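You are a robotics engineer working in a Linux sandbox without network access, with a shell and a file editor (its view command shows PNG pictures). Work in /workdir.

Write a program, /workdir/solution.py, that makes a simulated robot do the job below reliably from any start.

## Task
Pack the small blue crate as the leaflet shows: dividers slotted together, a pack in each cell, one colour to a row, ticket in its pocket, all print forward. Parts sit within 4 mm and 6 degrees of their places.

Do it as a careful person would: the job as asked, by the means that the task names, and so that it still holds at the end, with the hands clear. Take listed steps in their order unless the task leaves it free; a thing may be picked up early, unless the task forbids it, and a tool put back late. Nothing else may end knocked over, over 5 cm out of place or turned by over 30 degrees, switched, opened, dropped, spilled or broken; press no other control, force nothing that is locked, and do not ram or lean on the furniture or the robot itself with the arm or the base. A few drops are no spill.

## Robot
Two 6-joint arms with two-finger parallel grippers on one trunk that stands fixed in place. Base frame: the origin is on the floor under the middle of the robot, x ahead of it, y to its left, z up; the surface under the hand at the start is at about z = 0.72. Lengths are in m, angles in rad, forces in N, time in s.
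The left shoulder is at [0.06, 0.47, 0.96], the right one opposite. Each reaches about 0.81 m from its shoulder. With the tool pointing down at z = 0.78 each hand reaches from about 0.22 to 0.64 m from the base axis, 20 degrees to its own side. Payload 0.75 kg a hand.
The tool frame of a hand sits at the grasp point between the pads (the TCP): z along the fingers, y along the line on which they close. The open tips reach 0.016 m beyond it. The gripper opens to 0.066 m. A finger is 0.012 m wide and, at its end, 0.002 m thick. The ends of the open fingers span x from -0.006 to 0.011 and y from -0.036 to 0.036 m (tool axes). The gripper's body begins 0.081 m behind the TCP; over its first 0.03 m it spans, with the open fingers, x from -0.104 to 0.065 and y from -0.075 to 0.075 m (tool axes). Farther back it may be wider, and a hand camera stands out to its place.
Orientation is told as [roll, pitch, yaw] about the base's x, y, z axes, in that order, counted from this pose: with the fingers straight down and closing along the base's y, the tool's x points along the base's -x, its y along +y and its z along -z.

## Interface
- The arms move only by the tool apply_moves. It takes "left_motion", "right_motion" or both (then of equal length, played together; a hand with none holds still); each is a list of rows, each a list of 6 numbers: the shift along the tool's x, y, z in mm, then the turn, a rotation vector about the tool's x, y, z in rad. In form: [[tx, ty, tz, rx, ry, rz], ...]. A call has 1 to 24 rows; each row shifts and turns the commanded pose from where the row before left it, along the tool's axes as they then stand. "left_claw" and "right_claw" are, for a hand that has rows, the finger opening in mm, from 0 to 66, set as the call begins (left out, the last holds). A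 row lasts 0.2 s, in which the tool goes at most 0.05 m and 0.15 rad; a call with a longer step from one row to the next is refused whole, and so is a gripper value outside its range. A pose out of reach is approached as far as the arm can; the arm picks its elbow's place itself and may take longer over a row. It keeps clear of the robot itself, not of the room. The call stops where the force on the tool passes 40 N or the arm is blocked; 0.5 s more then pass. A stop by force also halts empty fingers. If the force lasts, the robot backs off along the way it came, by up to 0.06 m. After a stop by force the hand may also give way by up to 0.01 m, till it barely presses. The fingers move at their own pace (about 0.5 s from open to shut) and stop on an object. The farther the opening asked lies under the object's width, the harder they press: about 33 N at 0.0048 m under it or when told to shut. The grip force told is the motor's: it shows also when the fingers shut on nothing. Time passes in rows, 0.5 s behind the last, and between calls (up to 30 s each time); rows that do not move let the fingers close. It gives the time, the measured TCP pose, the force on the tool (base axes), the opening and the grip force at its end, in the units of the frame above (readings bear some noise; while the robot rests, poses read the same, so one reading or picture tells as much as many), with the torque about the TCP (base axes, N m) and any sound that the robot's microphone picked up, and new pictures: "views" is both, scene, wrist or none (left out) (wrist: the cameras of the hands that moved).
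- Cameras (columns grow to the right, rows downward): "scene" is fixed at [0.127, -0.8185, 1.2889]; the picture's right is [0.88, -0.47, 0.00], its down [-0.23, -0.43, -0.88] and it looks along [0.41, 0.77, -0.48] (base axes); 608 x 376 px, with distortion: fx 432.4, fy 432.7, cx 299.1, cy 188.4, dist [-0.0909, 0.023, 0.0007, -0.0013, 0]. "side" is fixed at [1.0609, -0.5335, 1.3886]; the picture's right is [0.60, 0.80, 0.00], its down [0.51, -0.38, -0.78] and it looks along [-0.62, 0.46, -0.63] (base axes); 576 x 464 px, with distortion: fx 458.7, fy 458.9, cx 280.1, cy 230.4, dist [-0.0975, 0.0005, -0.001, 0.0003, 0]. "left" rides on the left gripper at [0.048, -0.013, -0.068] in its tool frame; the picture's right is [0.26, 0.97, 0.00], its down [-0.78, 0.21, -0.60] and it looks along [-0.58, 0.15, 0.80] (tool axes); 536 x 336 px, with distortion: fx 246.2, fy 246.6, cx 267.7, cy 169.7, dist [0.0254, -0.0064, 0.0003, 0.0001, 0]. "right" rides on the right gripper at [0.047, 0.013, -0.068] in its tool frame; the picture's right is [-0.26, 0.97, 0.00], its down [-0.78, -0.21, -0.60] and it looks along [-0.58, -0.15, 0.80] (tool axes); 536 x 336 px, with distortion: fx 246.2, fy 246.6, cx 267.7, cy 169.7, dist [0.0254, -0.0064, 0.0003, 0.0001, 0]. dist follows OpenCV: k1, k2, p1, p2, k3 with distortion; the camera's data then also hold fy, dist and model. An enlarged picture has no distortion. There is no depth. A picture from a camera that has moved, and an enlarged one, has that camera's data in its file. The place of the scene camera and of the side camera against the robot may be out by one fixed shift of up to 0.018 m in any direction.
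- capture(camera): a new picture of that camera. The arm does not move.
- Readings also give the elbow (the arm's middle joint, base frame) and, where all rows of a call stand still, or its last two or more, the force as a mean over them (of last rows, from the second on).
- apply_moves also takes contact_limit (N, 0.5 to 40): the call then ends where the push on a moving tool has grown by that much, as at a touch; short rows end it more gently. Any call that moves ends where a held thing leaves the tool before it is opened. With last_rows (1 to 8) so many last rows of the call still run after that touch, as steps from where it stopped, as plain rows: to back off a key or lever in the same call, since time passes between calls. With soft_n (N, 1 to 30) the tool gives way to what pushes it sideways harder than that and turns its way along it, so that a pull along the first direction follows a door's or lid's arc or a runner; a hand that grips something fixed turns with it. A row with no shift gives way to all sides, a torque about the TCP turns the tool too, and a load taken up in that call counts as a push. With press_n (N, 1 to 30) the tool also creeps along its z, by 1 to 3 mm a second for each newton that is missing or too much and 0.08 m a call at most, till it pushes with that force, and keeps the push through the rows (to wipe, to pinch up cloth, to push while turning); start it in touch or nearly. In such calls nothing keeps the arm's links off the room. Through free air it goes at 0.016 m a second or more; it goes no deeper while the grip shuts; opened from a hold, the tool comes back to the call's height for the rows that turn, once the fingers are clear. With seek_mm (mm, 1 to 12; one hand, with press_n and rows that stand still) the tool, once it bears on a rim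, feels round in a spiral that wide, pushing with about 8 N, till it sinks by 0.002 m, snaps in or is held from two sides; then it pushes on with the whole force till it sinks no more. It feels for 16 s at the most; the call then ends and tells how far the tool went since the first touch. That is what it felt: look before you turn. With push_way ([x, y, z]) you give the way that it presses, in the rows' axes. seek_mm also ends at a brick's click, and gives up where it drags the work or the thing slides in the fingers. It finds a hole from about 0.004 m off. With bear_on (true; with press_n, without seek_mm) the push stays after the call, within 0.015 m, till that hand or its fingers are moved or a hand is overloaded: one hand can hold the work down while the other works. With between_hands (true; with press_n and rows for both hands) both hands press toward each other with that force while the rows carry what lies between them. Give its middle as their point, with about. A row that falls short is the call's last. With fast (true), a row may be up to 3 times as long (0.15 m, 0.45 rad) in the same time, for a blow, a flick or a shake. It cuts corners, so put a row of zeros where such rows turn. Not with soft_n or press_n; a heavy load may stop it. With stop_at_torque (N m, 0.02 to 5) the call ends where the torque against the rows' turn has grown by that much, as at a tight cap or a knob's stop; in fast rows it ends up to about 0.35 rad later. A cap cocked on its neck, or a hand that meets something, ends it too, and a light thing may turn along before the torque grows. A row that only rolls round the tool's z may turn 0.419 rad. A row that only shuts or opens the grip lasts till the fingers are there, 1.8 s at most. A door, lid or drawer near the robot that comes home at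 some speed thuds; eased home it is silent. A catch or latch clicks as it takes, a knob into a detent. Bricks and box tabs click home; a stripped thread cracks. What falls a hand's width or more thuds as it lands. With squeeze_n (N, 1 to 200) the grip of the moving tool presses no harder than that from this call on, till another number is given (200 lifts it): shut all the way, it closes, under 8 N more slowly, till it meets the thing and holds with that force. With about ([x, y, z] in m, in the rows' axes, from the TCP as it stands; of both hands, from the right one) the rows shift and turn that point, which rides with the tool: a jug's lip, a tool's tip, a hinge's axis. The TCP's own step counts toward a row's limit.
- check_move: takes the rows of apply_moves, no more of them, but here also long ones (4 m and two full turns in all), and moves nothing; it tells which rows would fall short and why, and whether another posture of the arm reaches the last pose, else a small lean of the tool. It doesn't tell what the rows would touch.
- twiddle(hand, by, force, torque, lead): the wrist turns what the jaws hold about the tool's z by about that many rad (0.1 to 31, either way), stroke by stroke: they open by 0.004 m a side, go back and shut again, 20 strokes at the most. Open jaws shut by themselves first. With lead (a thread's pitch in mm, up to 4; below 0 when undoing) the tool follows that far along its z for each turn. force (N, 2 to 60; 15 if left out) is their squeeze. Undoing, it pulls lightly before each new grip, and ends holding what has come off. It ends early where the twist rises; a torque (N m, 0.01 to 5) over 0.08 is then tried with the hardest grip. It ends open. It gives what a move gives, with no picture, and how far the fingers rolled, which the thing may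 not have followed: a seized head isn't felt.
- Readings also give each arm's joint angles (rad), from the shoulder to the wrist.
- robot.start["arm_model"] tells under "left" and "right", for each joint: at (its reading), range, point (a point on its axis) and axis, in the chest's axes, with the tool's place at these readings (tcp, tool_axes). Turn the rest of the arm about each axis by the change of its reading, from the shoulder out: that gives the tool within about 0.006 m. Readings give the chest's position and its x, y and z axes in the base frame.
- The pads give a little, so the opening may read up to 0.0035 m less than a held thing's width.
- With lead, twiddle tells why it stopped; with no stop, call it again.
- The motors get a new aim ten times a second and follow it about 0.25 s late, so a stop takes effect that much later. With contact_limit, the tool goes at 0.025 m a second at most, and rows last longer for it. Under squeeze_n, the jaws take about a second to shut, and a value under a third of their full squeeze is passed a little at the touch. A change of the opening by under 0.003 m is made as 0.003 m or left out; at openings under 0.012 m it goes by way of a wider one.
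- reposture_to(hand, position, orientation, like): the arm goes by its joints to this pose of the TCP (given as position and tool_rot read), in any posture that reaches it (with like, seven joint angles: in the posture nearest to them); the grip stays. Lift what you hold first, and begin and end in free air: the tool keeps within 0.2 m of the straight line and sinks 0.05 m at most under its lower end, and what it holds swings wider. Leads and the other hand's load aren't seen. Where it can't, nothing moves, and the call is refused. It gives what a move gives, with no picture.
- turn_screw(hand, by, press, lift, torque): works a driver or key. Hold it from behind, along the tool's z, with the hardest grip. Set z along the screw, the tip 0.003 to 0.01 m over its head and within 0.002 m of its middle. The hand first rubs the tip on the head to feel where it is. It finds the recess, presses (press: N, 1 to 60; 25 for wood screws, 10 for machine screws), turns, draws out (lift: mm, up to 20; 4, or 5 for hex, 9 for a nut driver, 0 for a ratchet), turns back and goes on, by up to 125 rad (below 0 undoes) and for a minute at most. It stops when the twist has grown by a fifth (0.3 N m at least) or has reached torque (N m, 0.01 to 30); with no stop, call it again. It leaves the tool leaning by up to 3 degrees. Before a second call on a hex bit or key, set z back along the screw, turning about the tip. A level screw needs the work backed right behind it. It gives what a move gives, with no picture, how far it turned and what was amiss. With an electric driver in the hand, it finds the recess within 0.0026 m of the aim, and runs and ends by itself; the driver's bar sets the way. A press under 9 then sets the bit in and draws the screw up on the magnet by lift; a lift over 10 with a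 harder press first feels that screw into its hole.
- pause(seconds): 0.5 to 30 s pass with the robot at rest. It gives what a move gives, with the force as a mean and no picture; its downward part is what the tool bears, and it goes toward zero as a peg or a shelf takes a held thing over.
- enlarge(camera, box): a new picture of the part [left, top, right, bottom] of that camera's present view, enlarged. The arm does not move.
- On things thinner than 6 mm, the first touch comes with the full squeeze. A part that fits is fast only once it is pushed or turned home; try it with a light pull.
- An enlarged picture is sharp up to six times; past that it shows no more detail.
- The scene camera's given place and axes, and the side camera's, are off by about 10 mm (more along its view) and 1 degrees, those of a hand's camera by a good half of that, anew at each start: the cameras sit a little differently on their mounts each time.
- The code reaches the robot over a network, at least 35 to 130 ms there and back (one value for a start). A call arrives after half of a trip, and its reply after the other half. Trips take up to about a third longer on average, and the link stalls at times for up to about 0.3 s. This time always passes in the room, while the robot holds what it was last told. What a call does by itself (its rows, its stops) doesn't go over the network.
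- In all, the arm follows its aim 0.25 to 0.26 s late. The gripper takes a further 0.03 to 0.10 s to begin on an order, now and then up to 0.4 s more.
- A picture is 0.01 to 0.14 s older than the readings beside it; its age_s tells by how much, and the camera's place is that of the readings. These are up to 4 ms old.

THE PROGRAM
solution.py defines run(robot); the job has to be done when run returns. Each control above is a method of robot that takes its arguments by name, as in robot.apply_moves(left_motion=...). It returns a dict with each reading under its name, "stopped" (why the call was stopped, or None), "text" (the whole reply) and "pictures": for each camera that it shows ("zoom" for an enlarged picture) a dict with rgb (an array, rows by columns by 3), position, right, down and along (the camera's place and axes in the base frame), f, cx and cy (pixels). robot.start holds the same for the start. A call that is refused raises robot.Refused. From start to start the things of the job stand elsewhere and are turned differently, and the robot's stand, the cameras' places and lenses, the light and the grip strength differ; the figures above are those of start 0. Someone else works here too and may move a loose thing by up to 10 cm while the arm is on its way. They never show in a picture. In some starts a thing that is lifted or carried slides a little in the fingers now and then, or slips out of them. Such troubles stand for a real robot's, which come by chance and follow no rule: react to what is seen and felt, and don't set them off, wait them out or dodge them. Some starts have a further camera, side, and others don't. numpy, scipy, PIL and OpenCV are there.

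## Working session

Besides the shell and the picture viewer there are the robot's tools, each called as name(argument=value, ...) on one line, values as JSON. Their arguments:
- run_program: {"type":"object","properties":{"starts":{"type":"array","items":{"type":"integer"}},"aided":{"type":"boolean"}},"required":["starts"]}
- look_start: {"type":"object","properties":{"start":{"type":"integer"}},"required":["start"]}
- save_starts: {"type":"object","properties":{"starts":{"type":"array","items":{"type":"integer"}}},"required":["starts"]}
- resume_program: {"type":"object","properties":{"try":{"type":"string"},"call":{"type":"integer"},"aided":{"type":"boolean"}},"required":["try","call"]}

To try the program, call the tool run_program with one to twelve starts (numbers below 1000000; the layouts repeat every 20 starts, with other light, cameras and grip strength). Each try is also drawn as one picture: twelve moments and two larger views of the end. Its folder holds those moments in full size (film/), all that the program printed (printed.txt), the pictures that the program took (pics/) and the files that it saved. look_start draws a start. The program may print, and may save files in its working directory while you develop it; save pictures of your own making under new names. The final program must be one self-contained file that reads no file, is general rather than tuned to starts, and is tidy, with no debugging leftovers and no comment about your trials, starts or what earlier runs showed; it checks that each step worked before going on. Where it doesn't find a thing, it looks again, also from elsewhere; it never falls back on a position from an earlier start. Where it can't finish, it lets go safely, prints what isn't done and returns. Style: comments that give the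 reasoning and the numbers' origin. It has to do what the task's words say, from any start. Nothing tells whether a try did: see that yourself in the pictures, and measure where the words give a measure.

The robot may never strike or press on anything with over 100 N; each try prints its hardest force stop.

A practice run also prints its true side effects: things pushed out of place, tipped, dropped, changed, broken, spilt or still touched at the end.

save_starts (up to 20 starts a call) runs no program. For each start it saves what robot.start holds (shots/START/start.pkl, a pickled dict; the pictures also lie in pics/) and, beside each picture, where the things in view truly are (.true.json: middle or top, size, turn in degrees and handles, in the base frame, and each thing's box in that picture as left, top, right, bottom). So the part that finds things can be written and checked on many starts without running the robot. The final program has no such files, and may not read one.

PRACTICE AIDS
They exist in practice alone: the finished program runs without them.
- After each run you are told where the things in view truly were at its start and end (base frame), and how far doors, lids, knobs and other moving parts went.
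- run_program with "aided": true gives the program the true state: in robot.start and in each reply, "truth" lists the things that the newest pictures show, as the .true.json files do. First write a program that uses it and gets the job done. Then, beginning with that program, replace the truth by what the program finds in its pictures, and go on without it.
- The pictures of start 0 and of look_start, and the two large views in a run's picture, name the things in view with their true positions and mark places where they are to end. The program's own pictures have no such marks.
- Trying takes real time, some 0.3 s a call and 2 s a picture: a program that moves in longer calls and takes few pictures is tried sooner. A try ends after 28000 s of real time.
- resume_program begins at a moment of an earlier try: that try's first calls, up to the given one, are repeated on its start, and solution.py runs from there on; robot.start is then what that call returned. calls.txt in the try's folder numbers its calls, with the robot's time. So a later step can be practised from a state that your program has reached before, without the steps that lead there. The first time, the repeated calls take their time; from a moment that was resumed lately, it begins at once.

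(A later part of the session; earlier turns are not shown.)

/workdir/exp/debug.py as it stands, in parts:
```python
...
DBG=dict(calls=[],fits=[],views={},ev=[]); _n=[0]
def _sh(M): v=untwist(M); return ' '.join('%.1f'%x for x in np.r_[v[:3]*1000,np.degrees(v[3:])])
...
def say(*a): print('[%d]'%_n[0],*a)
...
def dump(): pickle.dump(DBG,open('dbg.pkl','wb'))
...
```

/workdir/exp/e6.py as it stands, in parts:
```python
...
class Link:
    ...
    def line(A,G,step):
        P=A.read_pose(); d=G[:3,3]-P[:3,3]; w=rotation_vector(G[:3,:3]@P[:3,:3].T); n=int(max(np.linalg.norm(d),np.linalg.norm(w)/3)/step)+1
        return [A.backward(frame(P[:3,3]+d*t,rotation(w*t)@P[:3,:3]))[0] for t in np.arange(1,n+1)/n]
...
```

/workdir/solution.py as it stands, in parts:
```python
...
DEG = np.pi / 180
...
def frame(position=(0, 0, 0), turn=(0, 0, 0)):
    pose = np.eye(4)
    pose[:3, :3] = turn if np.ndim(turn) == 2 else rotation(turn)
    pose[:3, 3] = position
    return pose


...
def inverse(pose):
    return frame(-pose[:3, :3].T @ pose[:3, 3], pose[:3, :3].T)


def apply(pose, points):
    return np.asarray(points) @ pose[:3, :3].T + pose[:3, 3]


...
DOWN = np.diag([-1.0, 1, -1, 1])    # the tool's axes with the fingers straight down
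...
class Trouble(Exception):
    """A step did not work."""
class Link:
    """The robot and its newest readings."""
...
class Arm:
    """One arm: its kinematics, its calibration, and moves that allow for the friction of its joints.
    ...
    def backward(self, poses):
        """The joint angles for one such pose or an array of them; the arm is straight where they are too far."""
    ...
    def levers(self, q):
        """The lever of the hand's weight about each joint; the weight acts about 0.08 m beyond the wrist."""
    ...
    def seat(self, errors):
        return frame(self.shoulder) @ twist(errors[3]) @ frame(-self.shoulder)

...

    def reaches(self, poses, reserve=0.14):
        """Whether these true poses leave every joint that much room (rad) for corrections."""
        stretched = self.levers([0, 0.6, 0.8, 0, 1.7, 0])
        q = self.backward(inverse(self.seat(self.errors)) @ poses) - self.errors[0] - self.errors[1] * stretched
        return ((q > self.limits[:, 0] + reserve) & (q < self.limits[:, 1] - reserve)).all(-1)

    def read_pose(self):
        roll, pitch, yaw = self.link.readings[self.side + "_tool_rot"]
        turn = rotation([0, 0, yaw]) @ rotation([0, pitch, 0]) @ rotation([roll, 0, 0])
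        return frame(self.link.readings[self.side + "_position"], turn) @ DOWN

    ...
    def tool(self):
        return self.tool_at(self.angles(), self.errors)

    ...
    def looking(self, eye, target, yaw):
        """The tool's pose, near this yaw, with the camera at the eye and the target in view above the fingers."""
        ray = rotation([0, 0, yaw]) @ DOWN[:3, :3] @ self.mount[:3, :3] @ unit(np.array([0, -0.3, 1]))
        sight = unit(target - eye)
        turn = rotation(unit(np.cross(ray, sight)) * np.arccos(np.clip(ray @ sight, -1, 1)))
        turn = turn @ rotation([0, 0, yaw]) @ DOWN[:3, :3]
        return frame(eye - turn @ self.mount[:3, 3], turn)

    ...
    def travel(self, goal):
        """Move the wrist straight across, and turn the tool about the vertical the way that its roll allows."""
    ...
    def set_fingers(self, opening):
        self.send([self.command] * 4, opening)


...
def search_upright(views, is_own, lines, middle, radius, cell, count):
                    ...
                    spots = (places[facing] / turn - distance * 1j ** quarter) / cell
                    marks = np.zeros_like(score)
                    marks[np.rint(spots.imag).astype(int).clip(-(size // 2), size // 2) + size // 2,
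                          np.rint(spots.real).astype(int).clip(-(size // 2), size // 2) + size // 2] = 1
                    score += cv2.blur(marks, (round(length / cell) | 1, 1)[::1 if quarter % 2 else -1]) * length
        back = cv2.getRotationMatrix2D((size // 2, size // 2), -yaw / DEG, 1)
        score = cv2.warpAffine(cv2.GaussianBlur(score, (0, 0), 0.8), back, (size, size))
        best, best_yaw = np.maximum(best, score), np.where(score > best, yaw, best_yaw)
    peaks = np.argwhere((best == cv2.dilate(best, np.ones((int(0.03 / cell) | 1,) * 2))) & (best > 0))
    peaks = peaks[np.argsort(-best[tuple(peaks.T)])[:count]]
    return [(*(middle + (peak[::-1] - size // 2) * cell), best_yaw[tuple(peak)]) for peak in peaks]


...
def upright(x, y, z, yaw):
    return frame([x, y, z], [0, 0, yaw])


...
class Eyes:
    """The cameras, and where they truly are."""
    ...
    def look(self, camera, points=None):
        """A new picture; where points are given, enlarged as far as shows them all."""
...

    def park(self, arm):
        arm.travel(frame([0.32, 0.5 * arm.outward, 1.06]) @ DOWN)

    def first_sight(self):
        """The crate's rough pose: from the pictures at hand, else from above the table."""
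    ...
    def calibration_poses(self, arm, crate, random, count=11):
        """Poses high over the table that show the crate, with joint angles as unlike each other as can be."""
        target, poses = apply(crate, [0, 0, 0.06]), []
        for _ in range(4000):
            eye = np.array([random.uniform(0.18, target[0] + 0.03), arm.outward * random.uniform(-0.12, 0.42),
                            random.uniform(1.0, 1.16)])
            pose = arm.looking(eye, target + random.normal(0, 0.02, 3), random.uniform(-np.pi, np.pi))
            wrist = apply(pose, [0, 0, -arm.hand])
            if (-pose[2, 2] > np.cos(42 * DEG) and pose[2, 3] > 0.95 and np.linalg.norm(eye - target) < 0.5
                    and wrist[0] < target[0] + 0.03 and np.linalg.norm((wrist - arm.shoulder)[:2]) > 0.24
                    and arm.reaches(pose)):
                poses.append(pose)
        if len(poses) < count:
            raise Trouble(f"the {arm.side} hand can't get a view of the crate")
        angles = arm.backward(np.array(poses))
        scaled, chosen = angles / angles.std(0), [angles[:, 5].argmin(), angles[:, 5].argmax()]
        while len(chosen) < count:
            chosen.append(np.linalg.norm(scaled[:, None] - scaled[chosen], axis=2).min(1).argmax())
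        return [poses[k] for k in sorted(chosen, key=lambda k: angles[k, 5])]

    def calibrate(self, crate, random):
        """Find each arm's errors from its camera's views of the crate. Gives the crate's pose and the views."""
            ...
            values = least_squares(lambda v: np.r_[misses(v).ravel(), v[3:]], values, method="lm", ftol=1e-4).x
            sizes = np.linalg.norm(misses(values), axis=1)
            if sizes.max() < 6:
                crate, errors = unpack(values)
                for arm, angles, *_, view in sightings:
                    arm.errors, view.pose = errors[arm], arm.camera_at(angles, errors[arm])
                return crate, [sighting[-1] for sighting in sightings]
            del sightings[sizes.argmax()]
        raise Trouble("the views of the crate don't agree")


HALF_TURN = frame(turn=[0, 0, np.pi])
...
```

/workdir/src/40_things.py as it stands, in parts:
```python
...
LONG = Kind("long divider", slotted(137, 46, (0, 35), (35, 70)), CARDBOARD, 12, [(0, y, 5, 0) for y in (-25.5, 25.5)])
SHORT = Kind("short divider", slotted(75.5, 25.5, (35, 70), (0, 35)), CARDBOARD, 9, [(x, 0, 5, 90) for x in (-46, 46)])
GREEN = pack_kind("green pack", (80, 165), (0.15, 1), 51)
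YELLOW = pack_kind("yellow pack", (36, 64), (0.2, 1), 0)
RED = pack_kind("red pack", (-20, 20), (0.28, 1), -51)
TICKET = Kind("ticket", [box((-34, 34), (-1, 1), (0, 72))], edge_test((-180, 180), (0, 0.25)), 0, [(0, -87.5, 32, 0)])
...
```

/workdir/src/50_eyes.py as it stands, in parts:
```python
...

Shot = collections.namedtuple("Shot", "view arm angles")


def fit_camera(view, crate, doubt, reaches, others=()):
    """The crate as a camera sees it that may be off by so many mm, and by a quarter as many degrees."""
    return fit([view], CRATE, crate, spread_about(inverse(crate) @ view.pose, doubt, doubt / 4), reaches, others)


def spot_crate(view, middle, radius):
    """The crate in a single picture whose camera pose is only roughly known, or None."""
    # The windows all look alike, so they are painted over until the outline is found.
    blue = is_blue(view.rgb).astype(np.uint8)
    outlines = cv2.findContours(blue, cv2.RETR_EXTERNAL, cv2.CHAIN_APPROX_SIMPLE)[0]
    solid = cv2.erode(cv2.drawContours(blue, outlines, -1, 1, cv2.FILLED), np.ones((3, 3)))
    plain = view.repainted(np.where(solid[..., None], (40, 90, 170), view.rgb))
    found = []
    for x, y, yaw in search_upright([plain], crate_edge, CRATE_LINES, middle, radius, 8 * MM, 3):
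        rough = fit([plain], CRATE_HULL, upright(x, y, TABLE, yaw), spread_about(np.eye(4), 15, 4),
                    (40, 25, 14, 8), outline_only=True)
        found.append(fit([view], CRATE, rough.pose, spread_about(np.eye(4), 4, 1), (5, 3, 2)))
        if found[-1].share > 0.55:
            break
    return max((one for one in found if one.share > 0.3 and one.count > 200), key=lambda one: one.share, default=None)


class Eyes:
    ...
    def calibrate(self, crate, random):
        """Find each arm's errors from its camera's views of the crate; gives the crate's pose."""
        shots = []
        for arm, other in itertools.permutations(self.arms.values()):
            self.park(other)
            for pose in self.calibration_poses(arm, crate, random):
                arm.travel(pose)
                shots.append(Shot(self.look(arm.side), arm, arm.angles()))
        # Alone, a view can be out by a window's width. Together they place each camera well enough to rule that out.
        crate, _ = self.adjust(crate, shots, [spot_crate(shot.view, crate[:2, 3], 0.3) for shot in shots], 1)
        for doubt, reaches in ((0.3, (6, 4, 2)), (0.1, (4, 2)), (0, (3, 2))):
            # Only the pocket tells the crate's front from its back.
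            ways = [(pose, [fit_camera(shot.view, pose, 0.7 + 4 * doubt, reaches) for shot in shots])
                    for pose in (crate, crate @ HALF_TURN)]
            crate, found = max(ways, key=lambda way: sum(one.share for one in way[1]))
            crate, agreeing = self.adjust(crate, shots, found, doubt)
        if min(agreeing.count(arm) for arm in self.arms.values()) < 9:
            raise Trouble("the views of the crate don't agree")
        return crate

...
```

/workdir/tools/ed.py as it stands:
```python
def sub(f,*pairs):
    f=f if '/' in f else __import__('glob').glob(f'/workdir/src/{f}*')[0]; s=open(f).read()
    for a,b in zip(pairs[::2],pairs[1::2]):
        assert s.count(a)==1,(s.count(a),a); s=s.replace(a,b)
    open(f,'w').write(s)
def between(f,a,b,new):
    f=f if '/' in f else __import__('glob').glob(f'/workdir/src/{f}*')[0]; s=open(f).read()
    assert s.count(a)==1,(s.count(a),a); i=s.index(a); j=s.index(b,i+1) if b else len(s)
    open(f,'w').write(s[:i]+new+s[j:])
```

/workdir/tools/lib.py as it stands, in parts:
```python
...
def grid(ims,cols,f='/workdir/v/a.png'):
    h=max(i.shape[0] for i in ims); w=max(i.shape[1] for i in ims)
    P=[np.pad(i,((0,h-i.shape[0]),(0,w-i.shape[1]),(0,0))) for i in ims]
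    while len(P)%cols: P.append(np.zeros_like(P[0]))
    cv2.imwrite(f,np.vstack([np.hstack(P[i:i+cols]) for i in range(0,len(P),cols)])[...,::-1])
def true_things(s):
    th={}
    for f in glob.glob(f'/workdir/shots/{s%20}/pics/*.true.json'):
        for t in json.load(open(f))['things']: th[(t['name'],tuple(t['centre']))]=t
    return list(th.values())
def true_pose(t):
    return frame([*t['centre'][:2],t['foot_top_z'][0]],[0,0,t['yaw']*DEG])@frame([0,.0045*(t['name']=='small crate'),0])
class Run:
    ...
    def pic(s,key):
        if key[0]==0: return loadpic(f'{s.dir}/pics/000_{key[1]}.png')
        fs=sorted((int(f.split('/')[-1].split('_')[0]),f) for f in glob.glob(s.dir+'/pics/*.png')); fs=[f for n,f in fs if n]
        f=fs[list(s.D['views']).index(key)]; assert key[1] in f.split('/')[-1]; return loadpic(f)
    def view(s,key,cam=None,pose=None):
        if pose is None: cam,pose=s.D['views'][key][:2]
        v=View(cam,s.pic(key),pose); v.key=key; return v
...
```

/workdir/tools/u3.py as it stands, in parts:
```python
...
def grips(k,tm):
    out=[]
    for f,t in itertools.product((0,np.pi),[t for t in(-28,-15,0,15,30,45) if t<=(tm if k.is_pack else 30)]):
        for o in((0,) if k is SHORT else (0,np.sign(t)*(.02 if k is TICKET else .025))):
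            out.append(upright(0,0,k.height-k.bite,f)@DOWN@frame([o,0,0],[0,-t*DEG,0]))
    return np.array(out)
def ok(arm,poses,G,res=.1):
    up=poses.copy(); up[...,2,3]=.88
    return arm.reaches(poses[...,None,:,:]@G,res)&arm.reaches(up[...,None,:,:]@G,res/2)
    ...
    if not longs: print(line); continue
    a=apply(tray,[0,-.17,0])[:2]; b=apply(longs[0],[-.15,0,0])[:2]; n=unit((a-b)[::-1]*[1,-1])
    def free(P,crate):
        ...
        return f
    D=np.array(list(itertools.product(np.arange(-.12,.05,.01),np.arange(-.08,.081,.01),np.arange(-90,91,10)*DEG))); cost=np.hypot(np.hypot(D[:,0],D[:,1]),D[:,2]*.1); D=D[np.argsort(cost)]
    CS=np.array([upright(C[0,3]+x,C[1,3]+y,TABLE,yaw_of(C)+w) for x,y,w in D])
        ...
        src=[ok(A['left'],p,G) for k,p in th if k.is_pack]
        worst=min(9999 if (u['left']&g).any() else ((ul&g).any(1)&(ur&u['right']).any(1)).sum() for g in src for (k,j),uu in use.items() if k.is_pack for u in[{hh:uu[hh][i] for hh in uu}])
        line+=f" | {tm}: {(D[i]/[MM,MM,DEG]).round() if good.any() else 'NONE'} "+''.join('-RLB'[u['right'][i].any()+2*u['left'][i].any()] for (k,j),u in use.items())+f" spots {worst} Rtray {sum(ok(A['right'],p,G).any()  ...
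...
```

```bash
cd /workdir/tools && python - <<'E'
from ed import *
sub('./u3.py',"up[...,2,3]=.88","up[...,2,3]=.818",
"(0,np.sign(t)*(.02 if k is TICKET else .025))","(0,np.sign(t)*(.02 if k is TICKET else .025))",
"np.arange(-.12,.05,.01)","np.arange(-.15,.05,.01)",
"[0,-.17,0]","[0,-.18,0]","[-.15,0,0]","[-.18,0,0]",
"worst=min(9999 if (u['left']&g).any() else ((ul&g).any(1)&(ur&u['right']).any(1)).sum()","worst=min(9999 if (u['left']&g).any() else ((ul&g).any(1)&((ur&u['right']).any(1)|(ul&u['left']).any(1))).sum()")
E
cd ..; python tools/u3.py
```

```text
 0 C[530. -99. -92.] n14 | 30: [-30.  -0.  10.] RRRRRLRRBRRBRB spots 0 Rtray 0 | 45: [-10. -10.   0.] RRRRRRRRBRBBRR spots 10 Rtray 1
 1 C[ 420. -102.   -9.] n14 | 30: [ 0. -0.  0.] RRBRBBRRBRRRRR spots 38 Rtray 1 | 45: [ 0. -0.  0.] RRBRBBRBBRRRRR spots 66 Rtray 1
 2 C[426. -71. -25.] n14 | 30: [ 10. -20.   0.] RBRRBBRBBRRBRR spots 11 Rtray 0 | 45: [ 0. -0.  0.] BBBRBBBBBRBBRR spots 18 Rtray 1
 3 C[557.  46. -83.] n14 | 30: NONE L-L--L-LL-LLRB spots 0 Rtray 0 | 45: NONE L-L--L-LL-BLBB spots 0 Rtray 0
 4 C[ 432. -103.  -86.] n14 | 30: [ 0. -0.  0.] BRRRRBRBBRBBRB spots 21 Rtray 1 | 45: [ 0. -0.  0.] BRRRBBRBBRBBRB spots 21 Rtray 2
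 5 C[ 471. -197.    4.] n14 | 30: [ 0. -0.  0.] RRRRRRRRRRRRRR spots 31 Rtray 1 | 45: [ 0. -0.  0.] RRRRRRRRRRRRRR spots 53 Rtray 2
 6 C[417.  -9. -86.] n14 | 30: [-20. -30.   0.] BBBRBBRBBRBBBB spots 310 Rtray 0 | 45: [-20. -30.   0.] BBBRBBBBBBBBBB spots 740 Rtray 1
 7 C[ 413. -112.   18.] n14 | 30: [ 0. -0.  0.] RRBRRRRRRRRRRR spots 69 Rtray 1 | 45: [ 0. -0.  0.] RRBRRRRRRRRRRR spots 69 Rtray 2
 8 C[ 474. -100.  -89.] n14 | 30: [ 0. -0.  0.] RRRRRRRRBRBBRB spots 38 Rtray 1 | 45: [ 0. -0.  0.] RRRRRBRBBRBBRB spots 116 Rtray 2
 9 C[ 380. -150.  166.] n14 | 30: [ 0. -0.  0.] RRRRRRRRRRRRBB spots 66 Rtray 2 | 45: [ 0. -0.  0.] RRRRRRRRRBBRBB spots 71 Rtray 3
10 C[380.  29.  16.] n14 | 30: [  0. -20.   0.] BBBBBBLBBBRRRR spots 159 Rtray 0 | 45: [  0. -20.   0.] BBBBBBBBBBBBRR spots 494 Rtray 0
11 C[473.  41. -82.] n14 | 30: [-50. -50.  10.] BBBRBLRBBBBBBB spots 0 Rtray 0 | 45: [-50. -50.  10.] BBBRBLBBBBBBBB spots 9999 Rtray 0
12 C[ 348.  -30. -174.] n14 | 30: [ 0. -0.  0.] BBBBRRRBBBBBBB spots 11 Rtray 0 | 45: [ 0. -0.  0.] BBBBBRBBBBBBBB spots 11 Rtray 1
13 C[ 419.  -91. -163.] n14 | 30: [ 0. -0.  0.] RRRBRRRRRRRRRB spots 7 Rtray 0 | 45: [ 0. -0.  0.] RRRBRRRRRRRRRB spots 9 Rtray 0
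14 C[407. -53. -85.] n14 | 30: [ 0. -0.  0.] BBBRBBRBBRBBBB spots 323 Rtray 1 | 45: [ 0. -0.  0.] BBBRBBRBBBBBBB spots 326 Rtray 2
15 C[446. -64. 177.] n14 | 30: [-10.  -0.   0.] BRRBRRRRRBBRBB spots 0 Rtray 0 | 45: [ 0. -0.  0.] BRRBRRRBRBBBBB spots 8 Rtray 1
16 C[365.  -9. -83.] n14 | 30: [ 0. -0.  0.] BBBRBBBBBBBBBB spots 9999 Rtray 0 | 45: [ 0. -0.  0.] BBBRBBBBBBBBBB spots 9999 Rtray 1
17 C[ 365. -128.   -7.] n14 | 30: [ 0. -0.  0.] RRBRBBRRRRRRRR spots 197 Rtray 1 | 45: [ 0. -0.  0.] RRBRBBRRBRRRRR spots 250 Rtray 2
18 C[408.  33.   8.] n14 | 30: [ 10. -30. -10.] BBBBLBLBBBBBRR spots 27 Rtray 0 | 45: [ 10. -30. -10.] BBBBBBLBBBBBRR spots 27 Rtray 0
19 C[ 424.   10. -177.] n14 | 30: [-10.  -0.  10.] BBBBRRRBBBBLBB spots 12 Rtray 0 | 45: [-10.  -0.  10.] BBBBBRBBBBBBBB spots 167 Rtray 0
[[-3.   -1.77  0.46 -1.5   0.25 -3.  ]
 [ 3.    1.17  3.06  1.5   2.15  3.  ]] 0.19971144183546424 0.3058339091729365 0.30001703284980336 0.19583301241106876
```

```bash
cd /workdir/tools && python - <<'E'
from ed import *
between('20','    def reaches(self','    def read_pose','''    def room(self, poses):
        """How far (rad) the joint nearest to its end is from it at these true poses."""
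        stretched = self.levers([0, 0.6, 0.8, 0, 1.7, 0])
        q = self.backward(inverse(self.seat(self.errors)) @ poses) - self.errors[0] - self.errors[1] * stretched
        return np.minimum(q - self.limits[:, 0], self.limits[:, 1] - q).min(-1)

''')
between('30','    peaks = np.argwhere((best ==',None,'''    found = []
    while len(found) < count and best.max() > 0:
        peak = np.array(cv2.minMaxLoc(best)[3])
        yaw = best_yaw[peak[1], peak[0]]
        found.append((*(middle + (peak - size // 2) * cell), yaw))
        # The same edges also vote for places farther along them.
        along = 0.4 * max(line[3] for line in lines) / cell * np.array([np.cos(yaw), np.sin(yaw)])
        cv2.line(best, (peak - along).astype(int), (peak + along).astype(int), 0, int(0.03 / cell))
    return found
''')
sub('50','and arm.reaches(pose)):','and arm.room(pose) > 0.14):',
'''    def park(self, arm):
        arm.travel(frame([0.32, 0.5 * arm.outward, 1.06]) @ DOWN)
''','''    def aim(self, arm, target, heading, distance, elevation):
        """Bring a hand's camera as near as it can get to that place about the target."""
        for swing, rise, nearer, spin in VIEW_CHOICES:
            up, around = elevation + rise, heading + swing
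            eye = target + distance * (1 - nearer) * np.array(
                [np.cos(up) * np.cos(around), np.cos(up) * np.sin(around), np.sin(up)])
            pose = arm.looking(eye, target, around + np.pi + spin)
            if is_aloft(arm, pose):
                if abs(pose - arm.tool()).max() > 0.03:
                    arm.travel(pose)
                return
        raise Trouble(f"the {arm.side} hand can't get a view")

    def park(self, arm):
        arm.travel(frame([0.32, 0.55 * arm.outward, 1.06]) @ DOWN)
''',
'''            wrist = apply(pose, [0, 0, -arm.hand])
            if (-pose[2, 2] > np.cos(42 * DEG) and pose[2, 3] > 0.95 and 0.27 < np.linalg.norm(eye - target) < 0.5
                    and wrist[0] < target[0] + 0.03 and np.linalg.norm((wrist - arm.shoulder)[:2]) > 0.24
                    and arm.room(pose) > 0.14):
''','''            if (-pose[2, 2] > np.cos(42 * DEG) and 0.27 < np.linalg.norm(eye - target) < 0.5
                    and apply(pose, [0, 0, -arm.hand])[0] < target[0] + 0.03 and is_aloft(arm, pose)):
''',
'''Shot = collections.namedtuple("Shot", "view arm angles")

''','''Shot = collections.namedtuple("Shot", "view arm angles")

# What a hand may give up to get a view, least first: side and height (rad), share of the distance, its own yaw.
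VIEW_CHOICES = sorted(itertools.product(np.arange(-8, 9) * 0.2, np.arange(-2, 4) * 0.12, (-0.3, -0.15, 0, 0.15),
                                        (-0.8, -0.4, 0, 0.4, 0.8)),
                      key=lambda choice: np.linalg.norm(np.multiply(choice, [1, 2, 2.5, 0.6])))


def is_aloft(arm, pose):
    """Whether the arm can hold this pose clear of its own shoulder and well above all that stands on the table."""
    wrist = apply(pose, [0, 0, -arm.hand])
    return (pose[2, 3] > 0.95 and wrist[0] > 0.1 and np.linalg.norm((wrist - arm.shoulder)[:2]) > 0.22
            and arm.room(pose) > 0.14)

''',
'''            raise Trouble("the views of the crate don't agree")
        return crate
''','''            raise Trouble("the views of the crate don't agree")
        return crate, [shot.view for shot in shots]
''','''gives the crate's pose."""''','''gives the crate's pose and the views."""''')
E
cd ..; cat > exp/e8.py <<'E'
def run(robot):
    L=Link(robot); arms={h:Arm(L,h) for h in('right','left')}; E=Eyes(L,arms)
    try:
        C=E.first_sight(); C,views=E.calibrate(C,np.random.default_rng(0)); say('crate',_sh(C),len(views))
        DBG['crate']=C; DBG['errors']={h:a.errors for h,a in arms.items()}; DBG['cal']=[(v.key,v.camera,v.pose) for v in views]
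        for h in('left','right'):
            A=arms[h]; DBG[h]=[]
            for dy,hd,el in((.22,180,55),(.42,180,55),(.42,90,55),(.22,90,60)):
                E.aim(A,np.array([C[0,3]-.02,C[1,3]+dy*A.outward,.82]),hd*DEG*A.outward,.36,el*DEG); DBG[h].append(E.look(h).key)
            if h=='left': E.park(A)
        if C[0,3]>.54:
            A.set_fingers(14); DBG['hand']=[]; c=E.pose('scene')[:3,3]; p=np.array([.38,-.15,1.]); w=np.arctan2(*(p-c)[1::-1])
            for k in range(3):
                A.travel(upright(*p,w+k*np.pi/2)@DOWN); DBG['hand'].append(E.look('scene',p+np.array([[0,0,-.03],[0,0,.16]])).key)
    finally: dump()
E
cat src/*.py exp/debug.py exp/e8.py > solution.py; python -c "import solution"
```

```text
(no output)
```

run_program(starts=[3,11,12,15,5,0])

```text
start 3: the program ran to its end; ended at 177 s after 76 calls; force stops 0; side effects: none; picture: runs/011_start3/film.png
truly, at the start (base frame, m): small crate middle [0.553, 0.045, 0.764], turned -83.0 degrees; long divider middle [0.526, -0.178, 0.765], turned 5.0 degrees; short divider middle [0.532, -0.258, 0.765], turned 5.0 degrees; long divider middle [0.529, -0.218, 0.765], turned 5.0 degrees; short divider middle [0.536, -0.297, 0.765], turned 5.0 degrees; order ticket middle [0.539, -0.338, 0.766], turned 5.0 degrees; garlic pack middle [0.481, 0.4, 0.794], turned -73.0 degrees; garlic pack middle [0.588, 0.323, 0.794], turned -72.0 degrees; garlic pack middle [0.373, 0.477, 0.794], turned -75.0 degrees; salted pack middle [0.521, 0.526, 0.794], turned -69.0 degrees; salted pack middle [0.44, 0.274, 0.794], turned -70.0 degrees; salted pack middle [0.447, 0.502, 0.794], turned -72.0 degrees; chilli pack middle [0.407, 0.376, 0.794], turned -69.0 degrees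; chilli pack middle [0.514, 0.299, 0.794], turned -75.0 degrees; chilli pack middle [0.555, 0.425, 0.794], turned -70.0 degrees; flavour tray middle [0.481, 0.4, 0.727], turned -72.0 degrees
truly, at the end (base frame, m): small crate middle [0.553, 0.045, 0.764], turned -83.0 degrees; long divider middle [0.526, -0.178, 0.765], turned 5.0 degrees; short divider middle [0.532, -0.258, 0.765], turned 5.0 degrees; long divider middle [0.529, -0.218, 0.765], turned 5.0 degrees; short divider middle [0.536, -0.297, 0.765], turned 5.0 degrees; order ticket middle [0.539, -0.338, 0.766], turned 5.0 degrees; garlic pack middle [0.481, 0.4, 0.794], turned -73.0 degrees; garlic pack middle [0.588, 0.323, 0.794], turned -72.0 degrees; garlic pack middle [0.373, 0.477, 0.794], turned -75.0 degrees; salted pack middle [0.521, 0.526, 0.794], turned -69.0 degrees; salted pack middle [0.44, 0.274, 0.794], turned -70.0 degrees; salted pack middle [0.447, 0.502, 0.794], turned -72.0 degrees; chilli pack middle [0.407, 0.376, 0.794], turned -69.0 degrees; chilli pack middle [0.514, 0.299, 0.794], turned -75.0 degrees; chilli pack middle [0.555, 0.425, 0.794], turned -70.0 degrees; divider stand middle [0.532, -0.258, 0.734], turned -85.0 degrees
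truly, parts that move: bench scale tare button slides from 0 (shut) to 2 (open) mm: -0 at the start, -0 to -0 on the way, -0 at the end
[50] crate 560.9 45.2 720.0 0.0 0.0 -83.4 22

start 11: the program ran to its end; ended at 165 s after 66 calls; force stops 0; side effects: none; picture: runs/011_start11/film.png
truly, at the start (base frame, m): small crate middle [0.469, 0.04, 0.764], turned -82.0 degrees; long divider middle [0.491, -0.177, 0.765], turned 14.0 degrees; short divider middle [0.511, -0.254, 0.765], turned 14.0 degrees; long divider middle [0.501, -0.215, 0.765], turned 14.0 degrees; short divider middle [0.521, -0.293, 0.765], turned 14.0 degrees; order ticket middle [0.531, -0.332, 0.766], turned 14.0 degrees; garlic pack middle [0.438, 0.385, 0.794], turned -83.0 degrees; garlic pack middle [0.53, 0.291, 0.794], turned -82.0 degrees; garlic pack middle [0.345, 0.48, 0.794], turned -85.0 degrees; salted pack middle [0.499, 0.502, 0.794], turned -79.0 degrees; salted pack middle [0.376, 0.268, 0.794], turned -80.0 degrees; salted pack middle [0.422, 0.491, 0.794], turned -82.0 degrees; chilli pack middle [0.36, 0.374, 0.794], turned -79.0 degrees; chilli pack middle [0.453, 0.279, 0.794], turned -85.0 degrees; chilli pack middle [0.515, 0.397, 0.794], turned -80.0 degrees; flavour tray middle [0.438, 0.385, 0.727], turned -82.0 degrees
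truly, at the end (base frame, m): small crate middle [0.469, 0.04, 0.764], turned -82.0 degrees; long divider middle [0.491, -0.177, 0.765], turned 14.0 degrees; short divider middle [0.511, -0.254, 0.765], turned 14.0 degrees; long divider middle [0.501, -0.215, 0.765], turned 14.0 degrees; short divider middle [0.521, -0.293, 0.765], turned 14.0 degrees; order ticket middle [0.531, -0.332, 0.766], turned 14.0 degrees; garlic pack middle [0.438, 0.385, 0.794], turned -83.0 degrees; garlic pack middle [0.53, 0.291, 0.794], turned -82.0 degrees; garlic pack middle [0.345, 0.48, 0.794], turned -85.0 degrees; salted pack middle [0.499, 0.502, 0.794], turned -79.0 degrees; salted pack middle [0.376, 0.268, 0.794], turned -80.0 degrees; salted pack middle [0.422, 0.491, 0.794], turned -82.0 degrees; chilli pack middle [0.36, 0.374, 0.794], turned -79.0 degrees; chilli pack middle [0.453, 0.279, 0.794], turned -85.0 degrees; chilli pack middle [0.515, 0.397, 0.794], turned -80.0 degrees; divider stand middle [0.511, -0.254, 0.734], turned -76.0 degrees
[48] crate 473.9 38.7 720.0 0.0 0.0 -81.9 22

start 12: the program ran to its end; ended at 164 s after 66 calls; force stops 0; side effects: none; picture: runs/011_start12/film.png
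truly, at the start (base frame, m): small crate middle [0.348, -0.026, 0.764], turned -174.0 degrees; long divider middle [0.365, -0.272, 0.765], turned 10.0 degrees; short divider middle [0.378, -0.351, 0.765], turned 10.0 degrees; long divider middle [0.371, -0.312, 0.765], turned 10.0 degrees; short divider middle [0.384, -0.39, 0.765], turned 10.0 degrees; order ticket middle [0.391, -0.431, 0.766], turned 10.0 degrees; garlic pack middle [0.336, 0.302, 0.794], turned -76.0 degrees; garlic pack middle [0.439, 0.22, 0.794], turned -74.0 degrees; garlic pack middle [0.232, 0.384, 0.794], turned -77.0 degrees; salted pack middle [0.382, 0.426, 0.794], turned -71.0 degrees; salted pack middle [0.289, 0.178, 0.794], turned -73.0 degrees; salted pack middle [0.307, 0.405, 0.794], turned -74.0 degrees; chilli pack middle [0.26, 0.281, 0.794], turned -71.0 degrees; chilli pack middle [0.364, 0.199, 0.794], turned -77.0 degrees; chilli pack middle [0.411, 0.323, 0.794], turned -73.0 degrees; flavour tray middle [0.336, 0.302, 0.727], turned -74.0 degrees
truly, at the end (base frame, m): small crate middle [0.348, -0.026, 0.764], turned -174.0 degrees; long divider middle [0.365, -0.272, 0.765], turned 10.0 degrees; short divider middle [0.378, -0.351, 0.765], turned 10.0 degrees; long divider middle [0.371, -0.312, 0.765], turned 10.0 degrees; short divider middle [0.384, -0.39, 0.765], turned 10.0 degrees; order ticket middle [0.391, -0.431, 0.766], turned 10.0 degrees; garlic pack middle [0.336, 0.302, 0.794], turned -76.0 degrees; garlic pack middle [0.439, 0.22, 0.794], turned -74.0 degrees; garlic pack middle [0.232, 0.384, 0.794], turned -77.0 degrees; salted pack middle [0.382, 0.426, 0.794], turned -71.0 degrees; salted pack middle [0.289, 0.178, 0.794], turned -73.0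 degrees; salted pack middle [0.307, 0.405, 0.794], turned -74.0 degrees; chilli pack middle [0.26, 0.281, 0.794], turned -71.0 degrees; chilli pack middle [0.364, 0.199, 0.794], turned -77.0 degrees; chilli pack middle [0.411, 0.323, 0.794], turned -73.0 degrees; divider stand middle [0.378, -0.351, 0.734], turned -80.0 degrees
truly, parts that move: bench scale tare button slides from 0 (shut) to 2 (open) mm: -0 at the start, -0 to -0 on the way, -0 at the end
[48] crate 348.4 -32.8 720.0 0.0 0.0 -174.4 22

start 15: the program ran to its end; ended at 170 s after 66 calls; force stops 0; side effects: none; picture: runs/011_start15/film.png
truly, at the start (base frame, m): small crate middle [0.446, -0.06, 0.764], turned 177.0 degrees; long divider middle [0.419, -0.28, 0.765], turned 6.0 degrees; short divider middle [0.427, -0.36, 0.765], turned 6.0 degrees; long divider middle [0.423, -0.32, 0.765], turned 6.0 degrees; short divider middle [0.431, -0.4, 0.765], turned 6.0 degrees; order ticket middle [0.435, -0.44, 0.766], turned 6.0 degrees; garlic pack middle [0.394, 0.276, 0.794], turned -85.0 degrees; garlic pack middle [0.484, 0.179, 0.794], turned -83.0 degrees; garlic pack middle [0.304, 0.373, 0.794], turned -86.0 degrees; salted pack middle [0.459, 0.391, 0.794], turned -80.0 degrees; salted pack middle [0.329, 0.161, 0.794], turned -82.0 degrees; salted pack middle [0.382, 0.382, 0.794], turned -83.0 degrees; chilli pack middle [0.317, 0.267, 0.794], turned -80.0 degrees; chilli pack middle [0.406, 0.17, 0.794], turned -86.0 degrees; chilli pack middle [0.471, 0.285, 0.794], turned -82.0 degrees; flavour tray middle [0.394, 0.276, 0.727], turned -83.0 degrees
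truly, at the end (base frame, m): small crate middle [0.446, -0.06, 0.764], turned 177.0 degrees; long divider middle [0.419, -0.28, 0.765], turned 6.0 degrees; short divider middle [0.427, -0.36, 0.765], turned 6.0 degrees; long divider middle [0.423, -0.32, 0.765], turned 6.0 degrees; short divider middle [0.431, -0.4, 0.765], turned 6.0 degrees; order ticket middle [0.435, -0.44, 0.766], turned 6.0 degrees; garlic pack middle [0.394, 0.276, 0.794], turned -85.0 degrees; garlic pack middle [0.484, 0.179, 0.794], turned -83.0 degrees; garlic pack middle [0.304, 0.373, 0.794], turned -86.0 degrees; salted pack middle [0.459, 0.391, 0.794], turned -80.0 degrees; salted pack middle [0.329, 0.161, 0.794], turned -82.0 degrees; salted pack middle [0.382, 0.382, 0.794], turned -83.0 degrees; chilli pack middle [0.317, 0.267, 0.794], turned -80.0 degrees; chilli pack middle [0.406, 0.17, 0.794], turned -86.0 degrees; chilli pack middle [0.471, 0.285, 0.794], turned -82.0 degrees; divider stand middle [0.427, -0.36, 0.734], turned -84.0 degrees
truly, parts that move: bench scale tare button slides from 0 (shut) to 2 (open) mm: -0 at the start, -0 to -0 on the way, -0 at the end
[48] crate 451.4 -66.1 720.0 0.0 0.0 177.4 22

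start 5: the program ran to its end; ended at 160 s after 66 calls; force stops 0; side effects: none; picture: runs/011_start5/film.png
truly, at the start (base frame, m): small crate middle [0.471, -0.201, 0.764], turned 4.0 degrees; long divider middle [0.512, -0.365, 0.765], turned -8.0 degrees; short divider middle [0.5, -0.444, 0.765], turned -8.0 degrees; long divider middle [0.506, -0.405, 0.765], turned -8.0 degrees; short divider middle [0.494, -0.484, 0.765], turned -8.0 degrees; order ticket middle [0.489, -0.524, 0.766], turned -8.0 degrees; garlic pack middle [0.438, 0.184, 0.794], turned -82.0 degrees; garlic pack middle [0.533, 0.092, 0.794], turned -80.0 degrees; garlic pack middle [0.342, 0.276, 0.794], turned -83.0 degrees; salted pack middle [0.496, 0.303, 0.794], turned -77.0 degrees; salted pack middle [0.379, 0.066, 0.794], turned -79.0 degrees; salted pack middle [0.419, 0.29, 0.794], turned -80.0 degrees; chilli pack middle [0.361, 0.171, 0.794], turned -77.0 degrees; chilli pack middle [0.456, 0.079, 0.794], turned -83.0 degrees; chilli pack middle [0.514, 0.198, 0.794], turned -79.0 degrees; flavour tray middle [0.438, 0.184, 0.727], turned -80.0 degrees
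truly, at the end (base frame, m): small crate middle [0.471, -0.201, 0.764], turned 4.0 degrees; long divider middle [0.512, -0.365, 0.765], turned -8.0 degrees; short divider middle [0.5, -0.444, 0.765], turned -8.0 degrees; long divider middle [0.506, -0.405, 0.765], turned -8.0 degrees; short divider middle [0.494, -0.484, 0.765], turned -8.0 degrees; order ticket middle [0.489, -0.524, 0.766], turned -8.0 degrees; garlic pack middle [0.438, 0.184, 0.794], turned -82.0 degrees; garlic pack middle [0.533, 0.092, 0.794], turned -80.0 degrees; garlic pack middle [0.342, 0.276, 0.794], turned -83.0 degrees; salted pack middle [0.496, 0.303, 0.794], turned -77.0 degrees; salted pack middle [0.379, 0.066, 0.794], turned -79.0 degrees; salted pack middle [0.419, 0.29, 0.794], turned -80.0 degrees; chilli pack middle [0.361, 0.171, 0.794], turned -77.0 degrees; chilli pack middle [0.456, 0.079, 0.794], turned -83.0 degrees; chilli pack middle [0.514, 0.198, 0.794], turned -79.0 degrees; divider stand middle [0.5, -0.444, 0.734], turned -98.0 degrees
truly, parts that move: bench scale tare button slides from 0 (shut) to 2 (open) mm: -0 at the start, -0 to -0 on the way, -0 at the end
[48] crate 466.3 -191.4 720.0 0.0 0.0 4.9 22

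start 0: the program ran to its end; ended at 160 s after 67 calls; force stops 0; side effects: none; picture: runs/011_start0/film.png
truly, at the start (base frame, m): small crate middle [0.526, -0.099, 0.764], turned -92.0 degrees; long divider middle [0.517, -0.31, 0.765], turned 8.0 degrees; short divider middle [0.528, -0.389, 0.765], turned 8.0 degrees; long divider middle [0.522, -0.349, 0.765], turned 8.0 degrees; short divider middle [0.533, -0.429, 0.765], turned 8.0 degrees; order ticket middle [0.539, -0.469, 0.766], turned 8.0 degrees; garlic pack middle [0.439, 0.251, 0.794], turned -78.0 degrees; garlic pack middle [0.54, 0.165, 0.794], turned -76.0 degrees; garlic pack middle [0.338, 0.336, 0.794], turned -79.0 degrees; salted pack middle [0.49, 0.373, 0.794], turned -73.0 degrees; salted pack middle [0.388, 0.128, 0.794], turned -75.0 degrees; salted pack middle [0.414, 0.355, 0.794], turned -76.0 degrees; chilli pack middle [0.363, 0.232, 0.794], turned -73.0 degrees; chilli pack middle [0.464, 0.147, 0.794], turned -79.0 degrees; chilli pack middle [0.515, 0.269, 0.794], turned -75.0 degrees; flavour tray middle [0.439, 0.251, 0.727], turned -76.0 degrees
truly, at the end (base frame, m): small crate middle [0.526, -0.099, 0.764], turned -92.0 degrees; long divider middle [0.517, -0.31, 0.765], turned 8.0 degrees; short divider middle [0.528, -0.389, 0.765], turned 8.0 degrees; long divider middle [0.522, -0.349, 0.765], turned 8.0 degrees; short divider middle [0.533, -0.429, 0.765], turned 8.0 degrees; order ticket middle [0.539, -0.469, 0.766], turned 8.0 degrees; garlic pack middle [0.439, 0.251, 0.794], turned -78.0 degrees; garlic pack middle [0.54, 0.165, 0.794], turned -76.0 degrees; garlic pack middle [0.338, 0.336, 0.794], turned -79.0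 degrees; salted pack middle [0.49, 0.373, 0.794], turned -73.0 degrees; salted pack middle [0.388, 0.128, 0.794], turned -75.0 degrees; salted pack middle [0.414, 0.355, 0.794], turned -76.0 degrees; chilli pack middle [0.363, 0.232, 0.794], turned -73.0 degrees; chilli pack middle [0.464, 0.147, 0.794], turned -79.0 degrees; chilli pack middle [0.515, 0.269, 0.794], turned -75.0 degrees; divider stand middle [0.528, -0.389, 0.734], turned -82.0 degrees
truly, parts that move: bench scale power button slides from 0 (shut) to 2 (open) mm: -0 at the start, -0 to -0 on the way, -0 at the end; bench scale tare button slides from 0 (shut) to 2 (open) mm: -0 at the start, -0 to -0 on the way, -0 at the end
[49] crate 525.2 -103.2 720.0 0.0 0.0 -92.3 22
```

```bash
cd /workdir && cat >> tools/lib.py <<'E'
NM={'long divider':LONG,'short divider':SHORT,'garlic pack':GREEN,'salted pack':YELLOW,'chilli pack':RED,'order ticket':TICKET}
def truth_in(R,C):
    TT=true_things(R.start); T=true_pose([t for t in TT if t['name']=='small crate'][0])
    return [(NM[t['name']],C@inverse(T)@true_pose(t)) for t in TT if t['name'] in NM]
E
python - <<'E'
import sys; sys.path.insert(0,'tools')
from lib import *
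R=Run('011_start3')
ims=[R.pic(k)['rgb'] for k in R.D['left']+R.D['right']]
H=[]
for k in R.D['hand']:
    v=R.view(k); H.append(np.clip(v.rgb*1.6,0,255).astype(np.uint8))
grid(ims+[ims[0]*0]+H,3)
E
```

```text
(no output)
```

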